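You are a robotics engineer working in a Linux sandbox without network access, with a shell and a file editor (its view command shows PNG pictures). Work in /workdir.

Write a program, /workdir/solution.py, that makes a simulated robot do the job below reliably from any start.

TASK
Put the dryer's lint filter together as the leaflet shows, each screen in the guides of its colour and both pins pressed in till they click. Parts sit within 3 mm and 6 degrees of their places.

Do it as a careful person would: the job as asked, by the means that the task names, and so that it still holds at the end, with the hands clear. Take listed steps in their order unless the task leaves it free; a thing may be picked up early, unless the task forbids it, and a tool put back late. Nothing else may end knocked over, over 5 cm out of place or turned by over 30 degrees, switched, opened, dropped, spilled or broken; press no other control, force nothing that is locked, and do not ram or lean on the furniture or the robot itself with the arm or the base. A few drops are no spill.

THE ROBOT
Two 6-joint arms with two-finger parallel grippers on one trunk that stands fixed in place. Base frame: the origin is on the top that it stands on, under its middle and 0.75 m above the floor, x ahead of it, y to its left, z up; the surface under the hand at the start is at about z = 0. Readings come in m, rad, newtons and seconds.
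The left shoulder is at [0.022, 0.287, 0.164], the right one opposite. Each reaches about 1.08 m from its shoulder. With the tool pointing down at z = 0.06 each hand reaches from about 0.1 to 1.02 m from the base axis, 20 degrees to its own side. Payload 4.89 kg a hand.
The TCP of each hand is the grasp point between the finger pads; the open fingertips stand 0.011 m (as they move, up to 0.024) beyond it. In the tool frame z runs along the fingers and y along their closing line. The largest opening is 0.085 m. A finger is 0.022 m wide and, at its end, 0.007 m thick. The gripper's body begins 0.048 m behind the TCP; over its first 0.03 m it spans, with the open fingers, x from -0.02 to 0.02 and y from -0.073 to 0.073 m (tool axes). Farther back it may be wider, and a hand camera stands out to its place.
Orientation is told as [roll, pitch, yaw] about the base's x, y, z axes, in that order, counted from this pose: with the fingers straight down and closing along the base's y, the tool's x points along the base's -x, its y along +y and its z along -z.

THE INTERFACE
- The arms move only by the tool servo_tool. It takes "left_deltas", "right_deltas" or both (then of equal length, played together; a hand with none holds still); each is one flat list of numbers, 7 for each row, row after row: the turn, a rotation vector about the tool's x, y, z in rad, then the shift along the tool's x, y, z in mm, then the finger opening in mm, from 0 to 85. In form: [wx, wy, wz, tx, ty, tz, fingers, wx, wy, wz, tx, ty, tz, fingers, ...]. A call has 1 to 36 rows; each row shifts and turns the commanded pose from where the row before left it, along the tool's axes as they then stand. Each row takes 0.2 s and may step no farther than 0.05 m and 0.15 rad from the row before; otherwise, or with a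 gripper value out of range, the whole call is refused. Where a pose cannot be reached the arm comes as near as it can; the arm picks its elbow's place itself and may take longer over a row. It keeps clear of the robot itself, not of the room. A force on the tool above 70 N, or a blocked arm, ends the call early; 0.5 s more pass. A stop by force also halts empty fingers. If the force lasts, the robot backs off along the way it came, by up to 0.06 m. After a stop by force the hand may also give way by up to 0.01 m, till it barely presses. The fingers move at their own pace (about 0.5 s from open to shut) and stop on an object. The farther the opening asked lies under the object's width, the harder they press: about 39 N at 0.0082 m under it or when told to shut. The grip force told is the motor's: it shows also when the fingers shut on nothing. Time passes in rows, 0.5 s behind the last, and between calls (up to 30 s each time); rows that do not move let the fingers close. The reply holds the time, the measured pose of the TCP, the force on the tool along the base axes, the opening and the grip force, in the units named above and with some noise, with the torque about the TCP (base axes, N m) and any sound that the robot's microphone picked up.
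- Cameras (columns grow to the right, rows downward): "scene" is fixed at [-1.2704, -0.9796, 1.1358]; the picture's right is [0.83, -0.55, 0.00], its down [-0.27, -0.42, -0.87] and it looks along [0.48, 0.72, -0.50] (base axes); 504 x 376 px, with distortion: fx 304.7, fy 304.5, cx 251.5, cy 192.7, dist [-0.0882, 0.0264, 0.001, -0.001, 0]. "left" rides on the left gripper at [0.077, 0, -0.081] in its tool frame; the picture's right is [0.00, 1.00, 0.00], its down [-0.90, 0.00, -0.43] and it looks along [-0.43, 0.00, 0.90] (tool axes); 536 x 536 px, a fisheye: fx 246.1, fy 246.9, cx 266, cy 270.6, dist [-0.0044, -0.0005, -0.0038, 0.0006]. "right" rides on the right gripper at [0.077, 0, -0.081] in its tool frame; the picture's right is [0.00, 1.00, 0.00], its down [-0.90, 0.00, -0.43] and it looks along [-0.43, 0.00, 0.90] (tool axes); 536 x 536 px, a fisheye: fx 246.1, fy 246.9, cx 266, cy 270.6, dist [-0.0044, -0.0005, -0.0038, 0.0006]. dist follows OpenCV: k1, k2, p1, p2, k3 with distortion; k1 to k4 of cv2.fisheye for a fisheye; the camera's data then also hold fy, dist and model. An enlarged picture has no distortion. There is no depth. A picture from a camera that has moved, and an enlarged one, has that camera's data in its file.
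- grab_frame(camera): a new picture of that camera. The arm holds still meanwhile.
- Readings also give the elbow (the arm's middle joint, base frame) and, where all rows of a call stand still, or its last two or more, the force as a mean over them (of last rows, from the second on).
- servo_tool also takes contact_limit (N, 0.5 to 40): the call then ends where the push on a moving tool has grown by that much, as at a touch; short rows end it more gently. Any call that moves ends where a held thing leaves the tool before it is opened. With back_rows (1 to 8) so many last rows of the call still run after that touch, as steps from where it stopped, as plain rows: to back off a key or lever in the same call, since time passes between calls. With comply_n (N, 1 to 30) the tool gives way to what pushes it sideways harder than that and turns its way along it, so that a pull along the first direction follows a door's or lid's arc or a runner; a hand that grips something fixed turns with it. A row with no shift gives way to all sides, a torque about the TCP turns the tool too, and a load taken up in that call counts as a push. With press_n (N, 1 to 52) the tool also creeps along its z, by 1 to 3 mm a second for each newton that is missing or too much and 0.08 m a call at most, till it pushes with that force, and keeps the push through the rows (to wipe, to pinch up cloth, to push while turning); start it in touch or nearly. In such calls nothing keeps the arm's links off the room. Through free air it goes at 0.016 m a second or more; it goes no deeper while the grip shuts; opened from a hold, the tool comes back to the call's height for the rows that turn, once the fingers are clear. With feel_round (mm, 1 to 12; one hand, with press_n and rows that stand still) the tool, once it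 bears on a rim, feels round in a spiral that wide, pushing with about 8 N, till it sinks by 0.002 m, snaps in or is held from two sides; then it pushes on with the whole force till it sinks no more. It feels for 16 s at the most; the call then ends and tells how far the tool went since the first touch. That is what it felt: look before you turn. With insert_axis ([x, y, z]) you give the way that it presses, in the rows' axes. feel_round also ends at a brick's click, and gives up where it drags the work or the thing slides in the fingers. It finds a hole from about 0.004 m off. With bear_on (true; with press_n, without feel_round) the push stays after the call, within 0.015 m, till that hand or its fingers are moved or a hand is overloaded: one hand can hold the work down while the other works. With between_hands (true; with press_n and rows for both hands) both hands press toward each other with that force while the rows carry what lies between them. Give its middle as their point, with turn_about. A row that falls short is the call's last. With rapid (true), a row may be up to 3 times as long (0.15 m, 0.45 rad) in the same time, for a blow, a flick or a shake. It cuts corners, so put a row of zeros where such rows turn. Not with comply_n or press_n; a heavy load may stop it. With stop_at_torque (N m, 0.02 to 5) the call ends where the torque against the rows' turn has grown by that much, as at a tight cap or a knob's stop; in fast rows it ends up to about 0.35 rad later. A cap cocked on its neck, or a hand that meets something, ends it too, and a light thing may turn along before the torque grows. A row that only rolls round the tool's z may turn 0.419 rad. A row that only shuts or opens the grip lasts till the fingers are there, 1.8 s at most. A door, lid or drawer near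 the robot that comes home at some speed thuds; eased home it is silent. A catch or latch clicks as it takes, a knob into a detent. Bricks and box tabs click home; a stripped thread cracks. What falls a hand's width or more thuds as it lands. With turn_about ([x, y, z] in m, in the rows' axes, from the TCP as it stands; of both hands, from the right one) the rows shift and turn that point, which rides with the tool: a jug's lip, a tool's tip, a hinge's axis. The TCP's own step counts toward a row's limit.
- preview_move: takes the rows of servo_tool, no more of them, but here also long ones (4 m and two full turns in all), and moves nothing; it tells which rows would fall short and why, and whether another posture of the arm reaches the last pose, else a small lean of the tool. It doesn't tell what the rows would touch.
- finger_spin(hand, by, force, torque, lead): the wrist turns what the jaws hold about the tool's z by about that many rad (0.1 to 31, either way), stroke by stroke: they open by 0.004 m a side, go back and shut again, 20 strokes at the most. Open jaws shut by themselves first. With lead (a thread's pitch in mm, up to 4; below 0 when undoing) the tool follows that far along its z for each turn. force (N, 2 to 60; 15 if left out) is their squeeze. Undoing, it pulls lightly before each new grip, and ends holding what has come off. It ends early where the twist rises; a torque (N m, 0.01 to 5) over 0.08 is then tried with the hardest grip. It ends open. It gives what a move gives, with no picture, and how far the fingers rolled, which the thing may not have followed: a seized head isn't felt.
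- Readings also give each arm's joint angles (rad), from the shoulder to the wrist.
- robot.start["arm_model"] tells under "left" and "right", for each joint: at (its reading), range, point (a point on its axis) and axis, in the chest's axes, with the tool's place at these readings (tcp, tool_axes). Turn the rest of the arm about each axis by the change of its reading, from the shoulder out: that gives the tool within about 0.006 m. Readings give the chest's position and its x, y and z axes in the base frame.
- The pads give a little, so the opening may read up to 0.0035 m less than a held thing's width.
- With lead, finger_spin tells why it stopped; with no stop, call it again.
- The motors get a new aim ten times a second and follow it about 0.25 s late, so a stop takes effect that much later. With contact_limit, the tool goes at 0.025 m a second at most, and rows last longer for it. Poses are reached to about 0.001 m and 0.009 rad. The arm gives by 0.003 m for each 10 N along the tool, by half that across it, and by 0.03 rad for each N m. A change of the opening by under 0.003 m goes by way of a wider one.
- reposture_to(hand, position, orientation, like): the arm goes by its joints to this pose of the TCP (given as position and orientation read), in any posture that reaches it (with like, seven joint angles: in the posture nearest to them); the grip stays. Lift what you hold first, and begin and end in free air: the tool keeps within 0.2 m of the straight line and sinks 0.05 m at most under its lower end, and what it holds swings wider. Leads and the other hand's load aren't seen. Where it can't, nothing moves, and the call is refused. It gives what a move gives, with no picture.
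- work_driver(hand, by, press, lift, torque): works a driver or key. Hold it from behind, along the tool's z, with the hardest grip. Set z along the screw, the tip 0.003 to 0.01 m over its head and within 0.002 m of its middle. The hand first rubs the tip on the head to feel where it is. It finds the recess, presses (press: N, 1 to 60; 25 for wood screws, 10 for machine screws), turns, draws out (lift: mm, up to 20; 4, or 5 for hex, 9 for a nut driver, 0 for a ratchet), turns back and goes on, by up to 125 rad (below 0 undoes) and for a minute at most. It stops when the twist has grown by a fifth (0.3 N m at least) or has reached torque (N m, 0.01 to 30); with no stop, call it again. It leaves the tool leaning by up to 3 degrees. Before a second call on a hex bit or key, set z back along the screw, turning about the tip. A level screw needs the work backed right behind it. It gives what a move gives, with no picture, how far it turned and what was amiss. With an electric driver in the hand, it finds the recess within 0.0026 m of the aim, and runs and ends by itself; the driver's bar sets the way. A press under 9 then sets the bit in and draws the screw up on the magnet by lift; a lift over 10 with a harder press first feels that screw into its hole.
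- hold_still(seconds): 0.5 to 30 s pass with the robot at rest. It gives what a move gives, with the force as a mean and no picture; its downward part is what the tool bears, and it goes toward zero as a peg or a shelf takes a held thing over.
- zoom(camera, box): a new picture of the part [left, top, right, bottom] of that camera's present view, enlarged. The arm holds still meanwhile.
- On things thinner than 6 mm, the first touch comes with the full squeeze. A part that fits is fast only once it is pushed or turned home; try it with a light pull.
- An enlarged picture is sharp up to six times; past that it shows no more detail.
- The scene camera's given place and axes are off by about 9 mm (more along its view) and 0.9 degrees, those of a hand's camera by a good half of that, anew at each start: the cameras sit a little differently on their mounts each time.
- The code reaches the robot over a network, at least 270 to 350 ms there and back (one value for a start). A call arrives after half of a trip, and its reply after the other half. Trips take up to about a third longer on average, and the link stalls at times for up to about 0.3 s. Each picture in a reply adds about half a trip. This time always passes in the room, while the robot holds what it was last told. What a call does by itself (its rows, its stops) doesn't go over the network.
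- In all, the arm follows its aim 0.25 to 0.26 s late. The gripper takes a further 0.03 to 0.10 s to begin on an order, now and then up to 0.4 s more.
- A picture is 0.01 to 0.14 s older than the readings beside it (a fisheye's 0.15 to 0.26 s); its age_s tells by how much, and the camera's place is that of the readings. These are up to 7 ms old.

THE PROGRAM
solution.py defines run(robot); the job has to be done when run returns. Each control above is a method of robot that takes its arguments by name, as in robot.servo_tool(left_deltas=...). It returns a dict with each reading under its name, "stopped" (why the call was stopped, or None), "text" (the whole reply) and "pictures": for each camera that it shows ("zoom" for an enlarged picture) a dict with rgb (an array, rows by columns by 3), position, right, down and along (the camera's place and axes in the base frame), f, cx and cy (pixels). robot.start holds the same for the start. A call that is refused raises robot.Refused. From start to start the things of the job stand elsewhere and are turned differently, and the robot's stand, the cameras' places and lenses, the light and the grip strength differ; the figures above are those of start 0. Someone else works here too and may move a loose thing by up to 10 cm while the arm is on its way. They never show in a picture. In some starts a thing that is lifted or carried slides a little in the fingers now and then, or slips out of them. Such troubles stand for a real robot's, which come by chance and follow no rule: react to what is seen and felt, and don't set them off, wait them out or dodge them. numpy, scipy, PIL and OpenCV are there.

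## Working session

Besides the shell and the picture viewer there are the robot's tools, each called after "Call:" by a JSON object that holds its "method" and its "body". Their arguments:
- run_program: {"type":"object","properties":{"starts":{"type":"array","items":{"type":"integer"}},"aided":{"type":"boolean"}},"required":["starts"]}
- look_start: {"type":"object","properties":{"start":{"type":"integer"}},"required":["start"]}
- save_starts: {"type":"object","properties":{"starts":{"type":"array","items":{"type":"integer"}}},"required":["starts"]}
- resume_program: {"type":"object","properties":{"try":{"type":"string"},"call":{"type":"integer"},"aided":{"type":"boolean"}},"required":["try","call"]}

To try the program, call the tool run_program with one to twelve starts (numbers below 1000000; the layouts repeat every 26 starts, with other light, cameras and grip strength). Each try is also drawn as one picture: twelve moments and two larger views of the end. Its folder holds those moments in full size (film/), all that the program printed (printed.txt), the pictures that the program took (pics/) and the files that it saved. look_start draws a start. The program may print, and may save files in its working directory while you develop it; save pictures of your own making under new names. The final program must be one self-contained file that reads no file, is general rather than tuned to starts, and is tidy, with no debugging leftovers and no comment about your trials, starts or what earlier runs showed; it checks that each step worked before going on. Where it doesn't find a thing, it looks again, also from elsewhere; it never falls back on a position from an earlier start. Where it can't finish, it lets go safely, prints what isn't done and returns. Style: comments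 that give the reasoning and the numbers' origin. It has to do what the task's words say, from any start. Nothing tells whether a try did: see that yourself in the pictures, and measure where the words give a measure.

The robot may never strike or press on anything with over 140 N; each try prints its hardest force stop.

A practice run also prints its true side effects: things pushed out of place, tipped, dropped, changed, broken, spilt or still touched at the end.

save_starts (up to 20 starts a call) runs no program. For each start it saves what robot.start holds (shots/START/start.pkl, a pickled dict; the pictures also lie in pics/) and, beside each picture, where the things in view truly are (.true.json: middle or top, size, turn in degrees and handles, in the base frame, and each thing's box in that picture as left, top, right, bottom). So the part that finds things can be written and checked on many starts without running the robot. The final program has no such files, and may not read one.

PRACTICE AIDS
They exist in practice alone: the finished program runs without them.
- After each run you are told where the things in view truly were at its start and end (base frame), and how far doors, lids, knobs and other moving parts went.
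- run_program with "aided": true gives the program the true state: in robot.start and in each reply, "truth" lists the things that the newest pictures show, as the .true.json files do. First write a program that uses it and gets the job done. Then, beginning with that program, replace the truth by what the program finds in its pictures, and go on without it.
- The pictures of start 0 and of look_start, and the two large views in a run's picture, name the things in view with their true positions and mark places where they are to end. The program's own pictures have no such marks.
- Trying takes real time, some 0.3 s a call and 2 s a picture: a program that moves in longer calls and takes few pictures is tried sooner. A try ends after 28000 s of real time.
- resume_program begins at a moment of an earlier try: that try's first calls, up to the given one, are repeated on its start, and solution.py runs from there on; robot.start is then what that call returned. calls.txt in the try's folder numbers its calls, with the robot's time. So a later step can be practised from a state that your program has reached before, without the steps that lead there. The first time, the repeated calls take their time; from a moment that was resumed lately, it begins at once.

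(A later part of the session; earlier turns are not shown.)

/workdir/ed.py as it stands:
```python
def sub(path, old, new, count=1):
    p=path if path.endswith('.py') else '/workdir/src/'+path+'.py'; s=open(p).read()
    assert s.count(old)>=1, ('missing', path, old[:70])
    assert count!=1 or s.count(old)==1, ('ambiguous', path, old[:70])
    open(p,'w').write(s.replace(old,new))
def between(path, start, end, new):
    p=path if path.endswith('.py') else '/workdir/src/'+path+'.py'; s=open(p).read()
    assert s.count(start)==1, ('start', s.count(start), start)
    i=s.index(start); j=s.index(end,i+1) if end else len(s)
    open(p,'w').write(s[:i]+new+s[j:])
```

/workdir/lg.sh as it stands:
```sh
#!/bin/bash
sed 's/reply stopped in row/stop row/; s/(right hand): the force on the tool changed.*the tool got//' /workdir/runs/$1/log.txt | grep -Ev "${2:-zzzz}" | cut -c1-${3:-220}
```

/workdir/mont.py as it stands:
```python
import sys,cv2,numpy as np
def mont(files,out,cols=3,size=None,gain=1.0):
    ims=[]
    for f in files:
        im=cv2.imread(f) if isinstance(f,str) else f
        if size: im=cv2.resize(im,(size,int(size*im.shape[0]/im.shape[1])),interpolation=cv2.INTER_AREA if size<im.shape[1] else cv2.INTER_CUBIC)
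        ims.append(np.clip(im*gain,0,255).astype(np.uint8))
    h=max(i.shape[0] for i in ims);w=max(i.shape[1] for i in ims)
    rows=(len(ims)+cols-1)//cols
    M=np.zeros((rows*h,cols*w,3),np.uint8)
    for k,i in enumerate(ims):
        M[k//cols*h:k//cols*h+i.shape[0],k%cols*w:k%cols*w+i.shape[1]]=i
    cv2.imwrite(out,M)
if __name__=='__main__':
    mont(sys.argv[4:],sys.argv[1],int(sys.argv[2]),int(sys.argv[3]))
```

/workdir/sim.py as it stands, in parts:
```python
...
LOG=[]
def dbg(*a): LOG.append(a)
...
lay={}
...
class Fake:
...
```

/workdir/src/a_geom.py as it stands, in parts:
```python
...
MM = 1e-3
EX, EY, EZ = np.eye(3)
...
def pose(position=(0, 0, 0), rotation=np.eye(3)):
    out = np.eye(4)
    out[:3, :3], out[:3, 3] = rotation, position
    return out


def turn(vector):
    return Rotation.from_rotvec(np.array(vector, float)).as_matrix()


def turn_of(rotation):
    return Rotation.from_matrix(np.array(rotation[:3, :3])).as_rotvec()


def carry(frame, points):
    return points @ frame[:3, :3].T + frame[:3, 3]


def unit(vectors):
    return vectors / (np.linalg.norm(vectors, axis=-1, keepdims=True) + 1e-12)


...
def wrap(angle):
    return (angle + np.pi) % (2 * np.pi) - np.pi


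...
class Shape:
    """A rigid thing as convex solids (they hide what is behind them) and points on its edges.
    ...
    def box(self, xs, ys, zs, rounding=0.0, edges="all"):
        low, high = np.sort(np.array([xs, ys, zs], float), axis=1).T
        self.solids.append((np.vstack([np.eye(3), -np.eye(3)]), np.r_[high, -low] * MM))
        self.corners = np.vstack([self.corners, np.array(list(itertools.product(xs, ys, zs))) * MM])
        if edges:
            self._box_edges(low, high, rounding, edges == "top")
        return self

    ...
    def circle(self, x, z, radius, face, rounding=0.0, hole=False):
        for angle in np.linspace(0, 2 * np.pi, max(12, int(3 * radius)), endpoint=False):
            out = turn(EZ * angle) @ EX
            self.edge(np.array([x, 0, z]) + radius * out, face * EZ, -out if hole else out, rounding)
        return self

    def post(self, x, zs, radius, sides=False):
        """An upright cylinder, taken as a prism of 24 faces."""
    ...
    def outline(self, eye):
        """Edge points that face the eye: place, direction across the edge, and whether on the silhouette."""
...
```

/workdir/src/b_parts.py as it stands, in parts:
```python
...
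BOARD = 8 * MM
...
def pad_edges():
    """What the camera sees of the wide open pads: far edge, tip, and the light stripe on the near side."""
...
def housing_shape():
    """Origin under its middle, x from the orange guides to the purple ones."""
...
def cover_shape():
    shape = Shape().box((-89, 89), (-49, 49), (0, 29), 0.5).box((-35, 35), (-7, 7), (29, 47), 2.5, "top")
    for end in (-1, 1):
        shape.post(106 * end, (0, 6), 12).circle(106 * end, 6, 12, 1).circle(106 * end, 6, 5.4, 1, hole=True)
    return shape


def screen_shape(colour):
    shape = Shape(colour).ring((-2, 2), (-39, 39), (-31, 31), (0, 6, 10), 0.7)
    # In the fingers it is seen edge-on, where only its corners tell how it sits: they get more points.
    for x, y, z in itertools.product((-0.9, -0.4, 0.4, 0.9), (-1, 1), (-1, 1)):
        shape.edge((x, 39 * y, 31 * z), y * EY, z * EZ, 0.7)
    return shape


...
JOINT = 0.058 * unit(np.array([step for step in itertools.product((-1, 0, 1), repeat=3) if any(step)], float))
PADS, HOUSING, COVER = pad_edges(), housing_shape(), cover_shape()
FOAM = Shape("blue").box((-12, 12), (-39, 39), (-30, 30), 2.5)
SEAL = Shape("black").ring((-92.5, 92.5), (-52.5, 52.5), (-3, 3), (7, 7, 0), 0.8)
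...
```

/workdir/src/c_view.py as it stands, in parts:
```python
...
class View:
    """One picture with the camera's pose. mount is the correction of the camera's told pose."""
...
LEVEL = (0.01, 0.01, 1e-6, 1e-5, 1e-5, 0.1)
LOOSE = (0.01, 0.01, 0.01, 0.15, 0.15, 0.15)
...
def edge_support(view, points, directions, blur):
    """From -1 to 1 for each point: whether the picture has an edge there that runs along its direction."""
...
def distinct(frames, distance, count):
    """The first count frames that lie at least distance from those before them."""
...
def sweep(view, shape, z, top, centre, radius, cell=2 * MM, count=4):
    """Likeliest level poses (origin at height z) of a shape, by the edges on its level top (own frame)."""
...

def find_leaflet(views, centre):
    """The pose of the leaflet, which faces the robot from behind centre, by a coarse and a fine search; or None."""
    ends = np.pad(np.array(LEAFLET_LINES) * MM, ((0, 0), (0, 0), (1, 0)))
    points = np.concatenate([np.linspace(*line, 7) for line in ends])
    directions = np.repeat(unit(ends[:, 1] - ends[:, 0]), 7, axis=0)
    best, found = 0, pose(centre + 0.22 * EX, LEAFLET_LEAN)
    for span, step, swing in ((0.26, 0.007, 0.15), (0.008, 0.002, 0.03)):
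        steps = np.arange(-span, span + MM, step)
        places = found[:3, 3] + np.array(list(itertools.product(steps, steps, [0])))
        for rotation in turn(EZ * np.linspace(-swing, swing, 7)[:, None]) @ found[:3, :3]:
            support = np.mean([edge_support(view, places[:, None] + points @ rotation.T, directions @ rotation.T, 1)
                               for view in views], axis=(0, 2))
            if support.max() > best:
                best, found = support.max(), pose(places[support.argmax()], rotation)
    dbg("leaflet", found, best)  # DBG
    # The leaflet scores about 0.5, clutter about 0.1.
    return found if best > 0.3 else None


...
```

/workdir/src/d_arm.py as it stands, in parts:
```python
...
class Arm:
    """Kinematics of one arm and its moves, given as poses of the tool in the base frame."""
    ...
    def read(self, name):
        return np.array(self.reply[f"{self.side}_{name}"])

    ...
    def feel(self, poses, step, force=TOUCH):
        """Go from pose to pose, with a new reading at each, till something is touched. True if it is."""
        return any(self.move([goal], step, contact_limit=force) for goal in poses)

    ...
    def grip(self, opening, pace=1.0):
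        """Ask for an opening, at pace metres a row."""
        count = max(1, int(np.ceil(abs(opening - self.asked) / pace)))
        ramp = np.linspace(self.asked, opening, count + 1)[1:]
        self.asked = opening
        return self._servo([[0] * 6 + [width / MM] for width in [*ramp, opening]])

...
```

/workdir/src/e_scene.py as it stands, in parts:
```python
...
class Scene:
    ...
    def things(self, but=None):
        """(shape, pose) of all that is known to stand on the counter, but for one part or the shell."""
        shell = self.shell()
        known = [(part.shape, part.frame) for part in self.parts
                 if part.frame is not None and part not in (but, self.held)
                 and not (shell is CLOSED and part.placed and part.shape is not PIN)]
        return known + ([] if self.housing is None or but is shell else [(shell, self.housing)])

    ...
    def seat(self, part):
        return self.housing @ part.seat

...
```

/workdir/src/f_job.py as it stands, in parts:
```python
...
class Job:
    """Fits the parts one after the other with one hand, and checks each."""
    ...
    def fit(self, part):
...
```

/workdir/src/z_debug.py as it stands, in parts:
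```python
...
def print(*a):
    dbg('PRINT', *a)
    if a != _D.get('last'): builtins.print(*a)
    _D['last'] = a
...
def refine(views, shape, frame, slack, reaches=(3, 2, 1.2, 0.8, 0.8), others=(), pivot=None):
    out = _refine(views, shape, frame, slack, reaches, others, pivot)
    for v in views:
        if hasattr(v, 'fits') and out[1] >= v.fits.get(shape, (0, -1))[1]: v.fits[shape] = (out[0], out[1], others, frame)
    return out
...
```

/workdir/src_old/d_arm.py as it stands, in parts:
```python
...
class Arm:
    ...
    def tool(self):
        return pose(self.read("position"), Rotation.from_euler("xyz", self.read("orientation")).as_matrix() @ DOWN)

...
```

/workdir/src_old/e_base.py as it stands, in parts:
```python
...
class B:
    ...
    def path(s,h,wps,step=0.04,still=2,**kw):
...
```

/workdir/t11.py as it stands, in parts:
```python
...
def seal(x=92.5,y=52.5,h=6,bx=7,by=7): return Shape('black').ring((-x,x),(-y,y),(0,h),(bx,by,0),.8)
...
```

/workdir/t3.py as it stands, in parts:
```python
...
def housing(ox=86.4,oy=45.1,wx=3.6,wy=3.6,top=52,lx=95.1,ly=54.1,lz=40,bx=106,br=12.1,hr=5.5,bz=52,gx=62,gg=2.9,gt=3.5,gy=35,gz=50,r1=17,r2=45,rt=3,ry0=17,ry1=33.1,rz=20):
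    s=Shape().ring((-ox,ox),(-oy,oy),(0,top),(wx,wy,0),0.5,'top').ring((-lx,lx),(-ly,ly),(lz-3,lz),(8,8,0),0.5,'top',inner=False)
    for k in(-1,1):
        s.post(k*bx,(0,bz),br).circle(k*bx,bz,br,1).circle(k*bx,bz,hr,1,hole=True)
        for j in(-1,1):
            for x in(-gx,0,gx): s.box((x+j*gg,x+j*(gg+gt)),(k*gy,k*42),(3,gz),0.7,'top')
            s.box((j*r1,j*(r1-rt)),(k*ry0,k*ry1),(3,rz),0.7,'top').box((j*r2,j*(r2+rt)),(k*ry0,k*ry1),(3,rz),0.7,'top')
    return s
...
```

View /workdir/v/a.png

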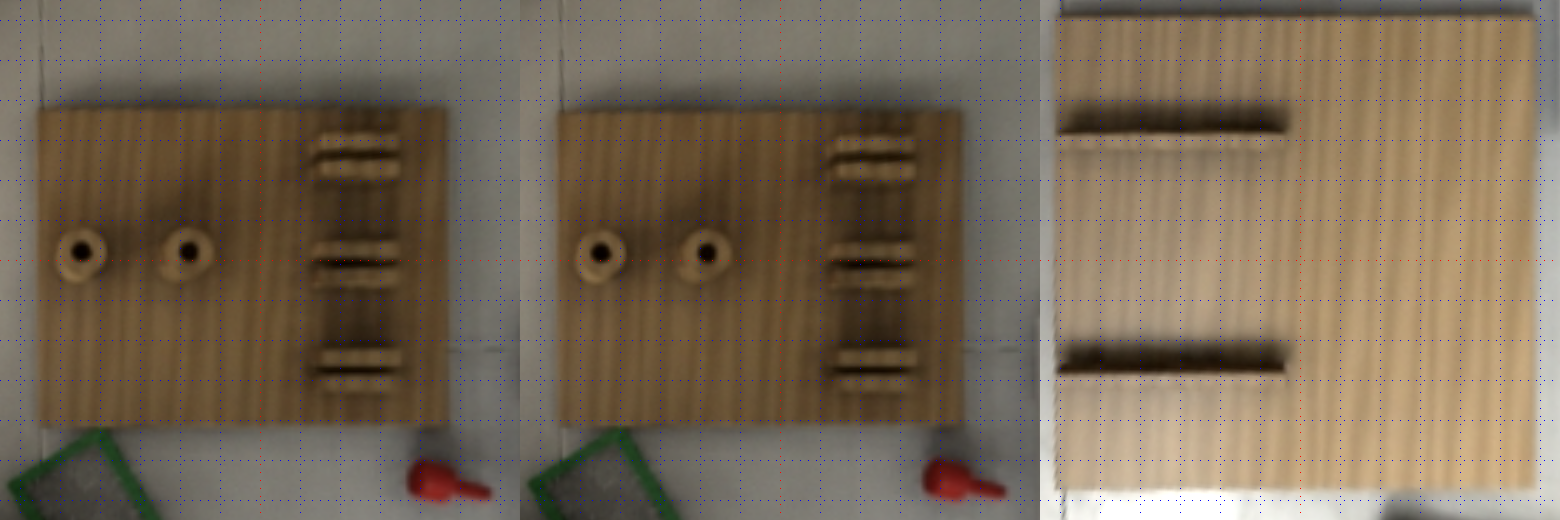

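```bash
cd /workdir && cat > /tmp/e.py <<'E'
from ed import *
sub('b_parts','''def screen_shape(colour):''','''def board_shapes():
    """The board with three racks for the screens and two sockets, and the one with two rails for the seal."""
    racks = Shape().box((-110, 110), (-85, 85), (0, 8), 0.5, "top")
    rails = Shape().box((-125, 125), (-123, 123), (0, 8), 0.5, "top")
    for side, socket in ((-1, -90), (1, -35)):
        racks.post(socket, (0, 34), 12).circle(socket, 34, 12, 1).circle(socket, 34, 5, 1, hole=True)
        rails.box((-122, -8), (56 * side, 64 * side), (0, 20), 0.5, "top")
        for rack in (-55, 0, 55):
            racks.box((35, 75), (rack + 2.7 * side, rack + 10.7 * side), (0, 20), 0.5, "top")
    return racks, rails


def screen_shape(colour):''')
sub('b_parts',"PADS, HOUSING, COVER = pad_edges(), housing_shape(), cover_shape()","PADS, HOUSING, COVER, BOARDS = pad_edges(), housing_shape(), cover_shape(), board_shapes()")
sub('c_view','''def find_leaflet(''','''def tumble(views, shape, frame, tries=1500):
    """The pose near frame, at any slant, whose edges the views support best: a random search that narrows."""
    random = np.random.default_rng(0)
    eye = carry(inv(frame), np.mean([view.eye for view in views], axis=0))
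    points, across, _ = shape.outline(eye)
    some = random.permutation(len(points))[:64]
    points, directions = points[some], unit(np.cross(across, eye - points))[some]
    places, turns = frame[None, :3, 3], frame[None, :3, :3]
    for spread in np.geomspace(1, 0.04, 12):
        parents = random.integers(len(places), size=tries)
        places = places[parents] + random.normal(0, 0.03 * spread, (tries, 3))
        turns = turn(random.normal(0, 0.3 * spread, (tries, 3))) @ turns[parents]
        axes = turns.transpose(0, 2, 1)
        support = sum(edge_support(view, places[:, None] + points @ axes, directions @ axes, 0.7 + 3 * spread)
                      for view in views)
        best = np.argsort(-support.sum(1))[:30]
        places, turns = places[best], turns[best]
    return pose(places[0], turns[0])


def find_board(views, shape, centre, others):
    """The pose of a board, or None."""
    fits = [refine(views, shape, guess @ pose(rotation=turn(EZ * yaw)), LEVEL, (8, 5, 3, 2), others)
            for view in views for guess in sweep(view, shape, 0, BOARD, centre, 0.45, 4 * MM, 2) for yaw in (0, np.pi)]
    frame, agree = max(fits, key=lambda fit: fit[1])
    dbg("board", frame, sorted(fit[1] for fit in fits)[::-1])  # DBG
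    return frame if agree > 0.6 else None


def find_leaflet(''')
E
python3 -c "import sys; sys.path.insert(0,'.'); exec(open('/tmp/e.py').read())"; cat > t27.py <<'E'
from sim import *
import lib
mk=lambda d:View({**d['picture'],'rgb':cv2.imdecode(d['picture']['rgb'],1)},d['mount'],d['op'])
def fmt(x): return '<%s|%s>' % (' '.join('%.0f' % v for v in x[:3, 3] * 1e3), ' '.join('%.0f' % v for v in Rotation.from_matrix(x[:3, :3]).as_euler('xyz', True)))
if __name__=='__main__':
 for run in sys.argv[1:]:
    run=run.split('/')[-1]; D=lib.views(run); k=int(run.split('start')[1])%26
    ids=[i for i,d in enumerate(D) if d['picture'].get('model')=='fisheye' and i>6]
    H=[d['fits']['housing'][0] for d in D[:ids[0]] if 'housing' in d['fits']][-1]; V=[mk(D[i]) for i in ids[:3]]; o=[]; t=time.time()
    for sh,n in zip(BOARDS,('parts board','fittings')):
        find_board(V,sh,H[:3,3],[(HOUSING,H)]); F=LOG[-1][1]; tr=[x for x in lay[k] if n in x[0]]
        o.append((f'{(F[:2,3]-tr[0][1][:2])*1e3} {np.degrees(wrap(turn_of(F)[2]-np.radians(tr[0][2]+90))):.0f}' if tr else fmt(F))+' '+' '.join('%.2f'%a for a in LOG[-1][2][:8:2]))
    print(run,' | '.join(o),'%.1fs'%(time.time()-t))
E
sed -i 's/^def fmt/np.set_printoptions(precision=0)\ndef fmt/' t27.py; python3 t27.py runs/021* runs/019* runs/018_start50
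```

```text
021_start28 [-0. -1.] -1 0.82 0.77 0.58 0.41 | [ 0. -1.] 1 0.79 0.61 0.55 0.52 7.1s
021_start39 [-1.  1.] -1 0.87 0.72 0.66 0.50 | [2. 0.] 1 0.80 0.60 0.57 0.51 7.4s
021_start44 [1. 1.] -0 0.84 0.71 0.61 0.54 | [2. 0.] -0 0.84 0.70 0.59 0.53 6.9s
021_start52 [-1.  1.] -0 0.85 0.72 0.57 0.38 | [-0.  7.] -0 0.67 0.63 0.61 0.55 6.8s
021_start58 [-1.  1.] -1 0.86 0.74 0.59 0.56 | <325 -251 0|-0 0 1> 0.78 0.66 0.62 0.55 7.0s
021_start61 <308 203 0|-0 0 -0> 0.84 0.74 0.60 0.55 | <314 -319 -0|-0 -0 -3> 0.78 0.64 0.58 0.55 5.8s
019_start16 [-2. -1.] -0 0.88 0.69 0.62 0.51 | [ 0. -2.] -0 0.84 0.71 0.69 0.58 7.0s
019_start20 [-1. -4.] 0 0.70 0.70 0.54 0.51 | [2. 5.] -0 0.58 0.57 0.55 0.52 6.3s
019_start23 [-1. -2.] -0 0.76 0.74 0.60 0.46 | [1. 1.] -90 0.67 0.67 0.63 0.56 6.0s
019_start25 [ 1. -2.] -0 0.82 0.71 0.67 0.48 | <322 -253 0|-0 0 2> 0.83 0.70 0.61 0.54 7.2s
019_start27 [-0.  1.] -1 0.85 0.68 0.64 0.54 | [0. 1.] 2 0.79 0.69 0.56 0.54 6.5s
019_start30 [-0. -0.] -1 0.83 0.73 0.62 0.56 | [-0. -1.] -0 0.87 0.83 0.61 0.54 7.2s
019_start37 [0. 1.] -1 0.80 0.66 0.61 0.57 | [ 6. -1.] -0 0.71 0.61 0.57 0.49 6.4s
019_start76 <310 -146 0|-0 -0 -0> 0.85 0.68 0.61 0.52 | <327 -649 -0|-0 -0 -0> 0.73 0.67 0.64 0.54 6.5s
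018_start50 <310 -147 0|0 0 -0> 0.85 0.64 0.56 0.51 | <325 -649 0|-0 -0 -0> 0.72 0.65 0.64 0.54 6.3s
```

```bash
cd /workdir && cat > t28.py <<'E'
from t27 import *
for run,first,n in (('021_start28',108,5),('021_start28',111,5),('021_start28',114,5),('021_start44',92,5),('021_start44',97,5),('021_start44',102,5),('021_start58',114,6),('021_start58',119,6),('021_start58',122,6),('021_start39',104,6),('021_start39',109,6),('021_start44',119,6)):
    D=lib.views(run); sc=Job(Fake()).scene
    sc.housing=[d['fits']['housing'][0] for d in D[:first] if 'housing' in d['fits']][-1]; V=[mk(D[i]) for i in range(first,first+3)]; assert all(v.fisheye for v in V)
    for q in sc.parts[:n]: q.frame,q.placed=sc.seat(q),True
    p=sc.parts[n]; sh=p.shape; others=sc.things(p); t=time.time()
    top,z=(0.003,0.023) if sh is SEAL else (0.029,BOARD)
    G=distinct([g for group in zip(*(sweep(v,sh,z,top,sc.housing[:3,3],.5) for v in V)) for g in group],.03,6)
    fits=[refine(V,sh,tumble(V,sh,g),LOOSE,(4,3,2,1.2,.8),others) for g in G]; fits.sort(key=lambda f:-f[1])
    print(run,first,' '.join(fmt(f)+'%.2f'%a for f,a in fits[:3]),'%.0fs'%(time.time()-t))
E
python3 t28.py
```

```text
021_start28 108 <231 -94 59|-23 -18 131>0.71 <231 -94 59|-22 -18 131>0.71 <372 -265 30|-2 -5 87>0.24 28s
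021_start28 111 <231 -95 56|-22 -17 131>0.67 <253 251 3|3 1 90>0.24 <371 -268 38|1 2 85>0.24 26s
021_start28 114 <231 -95 57|-22 -17 131>0.71 <370 -272 37|-2 5 85>0.29 <229 -11 45|7 -1 166>0.26 26s
021_start44 92 <248 -45 46|5 -26 18>0.76 <253 258 1|0 2 90>0.24 <374 -239 30|-1 -4 93>0.22 29s
021_start44 97 <248 -46 45|4 -26 18>0.80 <220 -92 27|-15 -8 101>0.24 <239 -213 6|-2 1 92>0.23 27s
021_start44 102 <248 -46 45|5 -25 18>0.76 <373 -241 35|-0 0 92>0.23 <870 429 8|-53 -11 58>0.17 21s
021_start58 114 <295 9 42|42 -37 105>0.61 <304 -17 12|40 -29 106>0.53 <537 116 65|-29 -22 92>0.52 26s
021_start58 119 <246 5 35|-47 -0 103>0.95 <248 6 20|-26 -0 103>0.72 <463 -24 31|90 -10 86>0.47 27s
021_start58 122 <249 6 24|-28 -2 103>0.65 <313 183 0|38 -2 71>0.59 <303 -30 25|40 -1 94>0.51 25s
021_start39 104 <301 -197 33|4 -7 89>0.93 <287 9 29|-2 -6 85>0.60 <297 -53 -41|-42 -71 137>0.52 25s
021_start39 109 <302 -197 34|4 -7 89>0.98 <291 7 39|-15 0 85>0.69 <288 7 31|-4 -5 85>0.68 26s
021_start44 119 <343 -223 15|5 0 94>0.89 <343 -223 15|5 0 94>0.89 <250 -258 -41|-1 -21 94>0.56 26s
```

```bash
cd /workdir && for r in 28 39 44 52 58 61; do ./lg.sh 021_start$r 'preview|follow|survey' 175 | awk -v r=$r '/inspect/{ins=$0} /plan/{pl=$0} /stop row/{st=$0} /gripped/{ if (ins ~ /screen/ && pl !~ /\(0.004/) {print r, ins; print "    " pl; print "    " $0; n=3; next} else n=0} n>0 && /hold|PRINT|lowered/{print "    " $0; n--; if (/PRINT/) n=0}' | sed -E 's/[0-9.]+ v([0-9]+) c[0-9]+/v\1/'; done
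```

```text
28 v69 inspect orange screen <261.3 162.0 9.2|-1.4 -76.7 -90.6> 0.607 0.638
    v69 plan 8.22 (0.078 <262.0 179.4 29.8|-179.7 21.7 88.2> None)
    v69 gripped 0.0785 [-0.29 1.27 0.14 3.01 -1.05 0.40]
    v70 hold [-1.48 -0.11 1.55 0.18 -10 -0.15] (0.525 0.512 0.374 0.429) 0.0785 
    v72 hold [-1.59 -0.11 1.61 0.13 -13 -0.56] (0.607 0.607 0.429 0.421) 0.0785 
    v73 lowered 5.99 0.006 [0.00 0.00] [0.18 0.00 0.01 -0.26 -2.14 1.34]
28 v99 inspect purple screen <210.6 106.1 3.2|6.1 -89.3 -68.6> 0.733 0.738
    v99 plan 9.13 (0.078 <201.5 123.6 18.7|180.0 25.0 117.5> None)
    v99 gripped 0.0785 [0.72 -1.31 -0.19 2.07 1.07 -6.51]
    v100 hold [0.60 0.14 1.09 0.77 6.92 1.50] (0.605 0.381 0.549 0.613) 0.0785 
    v102 hold [0.64 0.14 1.07 0.87 6.90 1.24] (0.597 0.597 0.569 0.597) 0.0785 
    v103 lowered 23.3 0.012 [0.00 0.00] [-0.64 0.10 -11 -2.25 -0.58 -0.32]
39 v61 inspect green screen <374.8 251.5 55.8|179.5 -7.9 92.5> 0.778 1
    v61 plan 6.71 (0.078 <375.4 233.7 79.8|179.4 -32.9 92.8> None)
    v61 gripped 0.0782 [-0.20 -0.63 0.01 -0.67 -1.92 7.96]
    v62 hold [-0.31 -0.32 0.09 0.61 -11 0.63] (0.653 0.661) 0.0782 
    v64 hold [-0.40 -0.29 0.31 1.21 -12 -0.87] (0.644 0.644) 0.0782 
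    v65 lowered 45.5 0.004 [0.00 0.00] [0.57 -0.22 -42 1.89 -4.97 4.38]
39 v82 inspect purple screen <341.8 190.5 21.6|-91.0 -74.0 -159.7> 0.697 0.738
    v82 plan 10.5 (0.078 <331.2 207.6 36.6|162.5 23.7 102.0> None)
    v82 gripped 0.0784 [-0.25 0.57 0.93 4.21 6.16 -0.27]
    v83 hold [0.32 -0.06 0.40 0.13 -8.82 0.09] (0.634 0.555 0.459 0.634) 0.0784 
    v85 hold [0.33 -0.08 0.40 -0.07 -9.82 1.11] (0.642 0.492 0.475 0.634) 0.0784 
    v86 lowered 23.3 0.01 [0.00 0.00] [-0.35 -0.47 -13 -4.82 2.31 0.85]
44 v42 inspect orange screen <232.0 160.3 9.0|3.3 -77.4 -90.5> 0.713 0.738
    v42 plan 7.66 (0.078 <230.9 178.0 29.3|179.2 22.4 92.5> None)
    v42 gripped 0.0783 [0.41 1.21 -0.95 4.92 -4.78 -2.22]
    v43 hold [-0.94 -0.06 1.19 6.58 -27 5.02] (0.714 0.731 0.526 0.598) 0.0783 
    v45 hold [-3.62 -2.54 6.48 5.25 -16 4.29] (0.655 0.706 0.491 0.737) 0.0783 
    v46 lowered 40.5 0.008 [0.00 0.00] [0.43 -0.36 -32 0.89 5.36 0.63]
44 v59 inspect green screen <97.3 184.4 2.3|-7.6 -89.8 -82.9> 0.74 0.715
    v59 plan 8.53 (0.078 <97.1 162.6 18.3|180.0 35.0 -90.5> None)
    v59 gripped 0.0785 [0.87 1.78 -0.51 -4.89 -2.42 -2.60]
    v60 hold [-4.21 1.53 6.49 0.24 -26 1.01] (0.675 0.675 0.35 0.77) 0.0785 
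    v62 hold [-0.01 0.10 -0.05 0.15 0.24 -0.41] (0.787 0.787 0.408 0.423) 0.0785 
    v63 lowered 38.3 0.012 [0.00 0.00] [-0.03 -0.15 -26 1.32 -1.95 -7.35]
44 v76 inspect purple screen <166.6 191.8 6.8|124.7 -85.2 -147.7> 0.71 0.725
    v76 plan 8.66 (0.078 <143.9 200.3 21.6|-174.1 -47.6 -27.3> None)
    v76 gripped 0.0688 [-0.57 -1.13 0.44 -0.13 4.48 4.06]
    v76 PRINT the fingers missed the purple screen; looking again
44 v78 inspect purple screen <170.3 194.5 7.7|-22.7 -82.7 178.9> 0.695 0.738
    v78 plan 8.14 (0.078 <191.0 184.4 25.9|175.8 -48.2 159.5> None)
    v78 gripped 0.0784 [-0.92 -0.01 0.60 -0.42 0.75 -3.99]
    v78 PRINT the hand didn't arrive (stopped in row 18 (right hand): the held thing left the tool; the commanded pose is now the measured one); looking again
44 v83 inspect purple screen <183.9 57.0 2.6|98.8 -89.9 136.0> 0.688 0.723
    v83 plan 9.28 (0.078 <171.4 39.2 18.5|-180.0 35.0 -125.1> None)
    v83 gripped 0.0783 [0.70 -0.70 -0.03 1.06 1.26 -3.20]
    v84 hold [0.32 -0.80 0.33 -1.58 2.89 -3.29] (0.617 0.617 0.336 0.566) 0.0783 
    v86 hold [0.31 -0.80 0.35 -1.61 3.63 -3.66] (0.608 0.608 0.402 0.598) 0.0783 
    v87 lowered 18.2 0.01 [0.00 0.00] [1.09 -0.03 -8.18 -0.13 -3.09 -1.07]
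52 v42 inspect orange screen <258.0 132.1 6.3|39.9 -85.1 -104.7> 0.699 0.667
    v42 plan 7.68 (0.078 <247.6 152.1 23.7|-175.8 -41.2 -67.6> None)
    v42 gripped 0.0783 [0.37 0.74 0.49 -1.34 -3.84 1.44]
    v43 hold [1.14 -0.65 -0.78 -0.35 -54 -1.38] (0.705 0.714 0.696 0.714) 0.0783 
    v45 hold [1.04 -0.64 -0.61 -0.57 -48 -1.60] (0.705 0.652 0.705 0.714) 0.0783 
    v46 lowered 19.8 0.006 [0.00 0.00] [-0.57 0.05 -14 1.50 0.57 4.35]
52 v70 inspect purple screen <276.2 162.9 10.0|-1.8 -82.3 -92.1> 0.734 0.754
    v70 plan 7.43 (0.078 <277.5 180.3 28.0|-179.7 17.3 86.2> None)
    v70 gripped 0.0698 [1.92 1.05 3.04 8.39 -20 1.29]
    v70 PRINT the fingers missed the purple screen; looking again
52 v72 inspect purple screen <283.1 159.2 9.4|174.4 -85.3 -90.6> 0.72 0.708
    v72 plan 9.55 (0.078 <285.4 179.4 27.1|179.5 -30.4 -95.9> None)
    v72 gripped 0.0784 [-0.29 -0.41 0.43 3.00 1.26 -0.44]
    v73 hold [0.72 0.42 0.48 -4.47 -5.37 2.08] (0.696 0.598 0.699 0.705) 0.0784 
    v75 hold [0.85 0.37 0.48 -4.27 -20 2.15] (0.679 0.607 0.688 0.679) 0.0784 
    v76 lowered 44.6 0.008 [0.00 0.00] [0.44 0.43 -37 0.47 -2.01 -5.89]
58 v42 inspect orange screen <246.1 159.7 9.2|167.8 79.2 90.4> 0.676 0.708
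    v42 plan 6.91 (0.078 <241.4 177.6 28.8|177.5 24.5 101.4> None)
    v42 gripped 0.0786 [-0.36 -0.47 0.28 0.34 3.11 -4.00]
    v42 PRINT the orange screen slipped out of the fingers; looking again
58 v47 inspect orange screen <246.4 164.2 10.0|168.2 78.0 90.2> 0.688 0.7
    v47 plan 6.89 (0.078 <241.9 181.6 30.0|177.4 23.2 100.7> None)
    v47 gripped 0.0688 [0.59 0.16 0.31 3.63 -4.81 2.28]
    v47 PRINT the fingers missed the orange screen; looking again
58 v49 inspect orange screen <251.9 161.5 10.4|1.5 -76.4 -81.4> 0.661 0.746
    v49 plan 8.3 (0.078 <248.4 180.3 31.4|-179.6 -31.4 -80.2> None)
    v49 gripped 0.0696 [-0.43 0.79 0.21 -2.79 5.60 2.12]
    v49 PRINT the fingers missed the orange screen; looking again
58 v51 inspect orange screen <248.2 159.5 9.1|11.7 -79.3 -89.5> 0.67 0.736
    v51 plan 9.92 (0.078 <243.6 177.4 28.7|177.6 24.5 101.0> None)
    v51 gripped 0.0788 [-0.22 1.11 0.95 -5.08 -4.27 -1.05]
    v52 hold [-4.08 -2.24 6.62 -0.08 -30 -0.97] (0.593 0.533 0.484 0.742) 0.0788 
    v54 hold [-0.07 -0.15 0.06 -1.52 0.69 0.37] (0.718 0.694 0.472 0.435) 0.0788 
    v55 lowered 38.8 0.006 [0.00 0.00] [0.84 0.01 -33 -2.47 3.96 0.54]
58 v75 inspect green screen <345.3 274.8 30.2|-0.2 -46.1 90.5> 0.629 0.867
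    v75 plan 5.68 (0.078 <345.3 268.9 58.0|-179.8 1.1 -89.7> None)
    v75 gripped 0.0785 [-0.16 -0.71 0.18 -7.03 0.72 2.03]
    v76 hold [0.51 0.16 6.81 0.29 128 -0.72] (0.373 0.398 0.124 0.859) 0.0785 
    v78 hold [-0.31 0.02 -0.10 -0.70 -11 -0.13] (0.859 0.859 0.547 0.342) 0.0785 
    v79 lowered 9.95 0.006 [0.00 0.00] [-0.41 -0.34 -3.95 3.30 4.38 0.37]
58 v88 inspect purple screen <250.2 141.5 27.9|13.1 47.0 -57.4> 0.628 0.731
    v88 plan 5.93 (0.078 <250.0 130.8 55.8|170.4 -22.5 116.6> None)
    v88 gripped 0.0785 [-0.49 -0.77 0.74 -5.30 -2.71 -4.32]
    v89 hold [0.87 -0.74 0.23 -1.59 -5.25 9.31] (0.734 0.71 0.685 0.734) 0.0785 
    v91 hold [0.78 -0.73 0.33 -1.86 -0.37 8.11] (0.742 0.726 0.702 0.726) 0.0785 
    v92 lowered 44.2 0.002 [0.00 0.00] [0.09 0.83 -42 0.54 -6.89 4.92]
61 v55 inspect green screen <356.2 259.7 39.3|-0.0 5.6 90.1> 0.7 0.743
    v55 plan 5.44 (0.078 <356.2 248.1 66.8|-180.0 19.4 -89.9> None)
    v55 gripped 0.0785 [-0.23 -0.45 1.48 -0.28 -4.27 -3.70]
    v56 hold [-0.10 0.37 0.55 0.56 -9.57 -0.86] (0.704 0.645) 0.0785 
    v58 hold [-0.03 0.37 0.53 0.36 -9.02 -0.55] (0.688 0.653) 0.0785 
    v59 lowered 44.8 0.002 [0.00 0.00] [-1.21 -0.29 -43 0.94 0.39 -3.20]
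61 v72 inspect purple screen <403.4 97.5 8.0|22.1 -82.1 -88.7> 0.718 0.738
    v72 plan 6.93 (0.078 <394.8 115.0 26.6|176.6 27.6 111.7> None)
    v72 gripped 0.0783 [0.16 -0.14 0.80 -0.35 -4.34 -5.15]
    v73 hold [-0.33 0.33 0.92 2.22 -12 -2.42] (0.636 0.636 0.25 0.447) 0.0783 
    v75 hold [-0.32 0.33 0.94 2.52 -13 -1.96] (0.661 0.653 0.279 0.447) 0.0783 
    v76 lowered 8.97 0.008 [0.00 0.00] [0.31 -1.42 -0.97 4.29 2.98 -0.45]
```

```bash
cd /workdir && ./lg.sh 021_start39 'preview|follow|plan' 150 | grep -E ' v(12[4-9]|13[0-6]) ' | sed -E 's/ c[0-9]+//'; cp solution.py /tmp/sol_021.py
cat src/a_geom.py src/b_parts.py src/c_view.py src/d_arm.py | grep -v '# DBG' > solution.py
cat >> solution.py <<'E'
def run(robot):
    arm=Arm(robot,'right'); arm.asked=0.037
    def t(tag):
        r2=robot.grab_frame(camera='right')
        print(tag,arm.tool[:3,3].round(4),arm.opening,[(x['centre'],x.get('tilt')) for x in r2['truth'] if 'pin' in x['name'] and x['centre'][0]<.25])
    t('start')
    for z in (.0795,.0595,.0495):
        arm.feel([pose([.1338,.1559,z],arm.tool[:3,:3])],.005); t('down')
    for w in (.028,.022,.012):
        arm.grip(w,.003); t('grip')
E
```

```text
1267.1 v124 inspect pin <168.8 -34.8 20.5|0.5 0.1 147.7> 0.964 0.933
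1284.7 v124 gripped 0.0206 [0.15 0.26 -0.13 2.70 -0.83 5.81]
1289.9 v124 DROP pin 0 0.00609 <186.0 -21.0 159.9|-179.8 0.0 -146.3> 0.0123
1289.9 v124 PRINT the hand didn't arrive (test drop); looking again
1305.5 v127 survey pin ((<167.9 -35.0 19.9|1.3 0.1 156.4> 0.997) (<269.9 292.2 25.9|-1.5 -1.2 104.9> 0.975))
1305.5 v127 survey pin ((<269.9 292.2 25.9|-1.5 -1.2 104.9> 0.975))
1318.8 v129 inspect pin <168.8 -34.9 19.9|0.8 0.9 155.3> 0.795 0.826
1337.1 v129 gripped 0.0113 [-0.23 0.12 0.61 1.63 1.16 2.09]
1338.6 v129 PRINT the fingers missed the pin; looking again
1352.6 v131 inspect pin <166.5 -10.0 18.2|-176.4 -19.1 -150.4> 0.261 0.379
1352.6 v131 PRINT the pin isn't where it was; looking again
1370.2 v134 survey pin ((<170.7 1.6 9.7|179.6 -87.4 89.4> 0.961) (<269.7 292.6 26.6|0.7 -5.4 76.1> 0.935))
1370.2 v134 survey pin ((<269.7 292.6 26.6|0.7 -5.4 76.1> 0.935))
1400.0 v136 inspect pin <171.6 2.3 12.8|166.8 -82.9 105.3> 0.887 0.844
```

Call:
{"method": "resume_program", "body": {"try": "019_start25", "call": 457, "aided": true}}

```text
start 25: the program ran to its end; ended at 617 s after 13 calls; force stops 0; side effects: none; picture: runs/022_start25/film.png
truly, at the start (base frame, m): filter housing middle [0.274, 0.016, 0.026], turned -98.0 degrees; orange mesh screen middle [0.371, 0.205, 0.039], turned -98.0 degrees; green mesh screen middle [0.387, 0.313, 0.039], turned -98.0 degrees; purple mesh screen middle [0.379, 0.259, 0.039], turned -98.0 degrees; filter foam block middle [0.04, 0.247, 0.03], turned 97.0 degrees; filter foam block middle [0.257, 0.22, 0.038], turned -98.0 degrees; seal frame middle [0.256, -0.255, 0.023], turned -89.0 degrees; filter cover middle [0.386, -0.253, 0.032], turned -89.0 degrees; locking pin middle [0.147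, 0.06, 0.02], turned -99.0 degrees; locking pin middle [0.134, 0.156, 0.02], turned -45.0 degrees; trolley castor middle [0.307, 0.433, 0.028], turned to 0.0 degrees (shut 0.0, open 360.0); cream trolley middle [0.488, 0.525, 0.382], turned -90.0 degrees; lint filter parts board middle [0.325, 0.267, 0.017], turned -98.0 degrees; trolley wheel middle [0.302, 0.433, 0.015], turned to 0.0 degrees (shut 0.0, open 360.0); lint filter leaflet middle [0.56, 0.018, 0.133], turned -90.0 degrees; trolley castor middle [0.307, 0.617, 0.028], turned to 0.0 degrees (shut 0.0, open 360.0)
truly, at the end (base frame, m): filter housing middle [0.275, 0.016, 0.026], turned -99.0 degrees; orange mesh screen middle [0.284, 0.075, 0.038], turned -99.0 degrees; green mesh screen middle [0.275, 0.016, 0.038], turned -99.0 degrees; purple mesh screen middle [0.266, -0.043, 0.038], turned 81.0 degrees; filter foam block middle [0.27, -0.014, 0.037], turned 81.0 degrees; filter foam block middle [0.279, 0.047, 0.037], turned 81.0 degrees; seal frame middle [0.275, 0.016, 0.043], turned 82.0 degrees; filter cover middle [0.275, 0.017, 0.07], turned 81.0 degrees; locking pin middle [0.29, 0.121, 0.048], turned 15.0 degrees; locking pin middle [0.099, 0.098, 0.02], turned -27.0 degrees; lint filter parts board middle [0.325, 0.267, 0.017], turned -98.0 degrees; trolley wheel middle [0.302, 0.433, 0.015], turned to 0.0 degrees (shut 0.0, open 360.0); trolley castor middle [0.307, 0.433, 0.028], turned to 0.0 degrees (shut 0.0, open 360.0); top white drawer unit drawer middle [0.169, -0.17, -0.111], slid to 0.0 (shut 0.0, open 0.475); second white drawer unit drawer middle [0.169, -0.17, -0.241], slid to 0.0 (shut 0.0, open 0.475); lint filter leaflet middle [0.56, 0.018, 0.133], turned -90.0 degrees
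truly, parts that move: trolley castor turns from 0 (shut) to 360 (open) degrees: 0 at the start, 0 to 0 on the way, 0 at the end; trolley wheel turns from 0 (shut) to 360 (open) degrees: 0 at the start, 0 to 0 on the way, 0 at the end; trolley castor turns from 0 (shut) to 360 (open) degrees: 0 at the start, 0 to 0 on the way, 0 at the end; top white drawer unit drawer slides from 0 (shut) to 475 (open) mm: 0 at the start, 0 to 0 on the way, 0 at the end; trolley castor turns from 0 (shut) to 360 (open) degrees: 0 at the start, 0 to 0 on the way, 0 at the end; trolley wheel turns from 0 (shut) to 360 (open) degrees: 0 at the start, 0 to 0 on the way, 0 at the end; trolley wheel turns from 0 (shut) to 360 (open) degrees: 0 at the start, 0 to 0 on the way, 0 at the end; right white cupboard door turns from 0 (shut) to 108 (open) degrees: 0 at the start, 0 to 0 on the way, 0 at the end
start [0.1338 0.1557 0.1352] 0.037 [([0.134, 0.156, 0.02], 0)]
down [0.1339 0.1556 0.0794] 0.037 [([0.134, 0.156, 0.02], 0)]
down [0.1342 0.156  0.0598] 0.037 [([0.099, 0.098, 0.02], 180)]
down [0.1337 0.1563 0.0503] 0.037 [([0.099, 0.098, 0.02], 180)]
grip [0.1337 0.1563 0.0503] 0.0286 [([0.099, 0.098, 0.02], 180)]
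grip [0.1337 0.1563 0.0503] 0.0222 [([0.099, 0.098, 0.02], 180)]
grip [0.1337 0.1563 0.0502] 0.0114 [([0.099, 0.098, 0.02], 180)]
```

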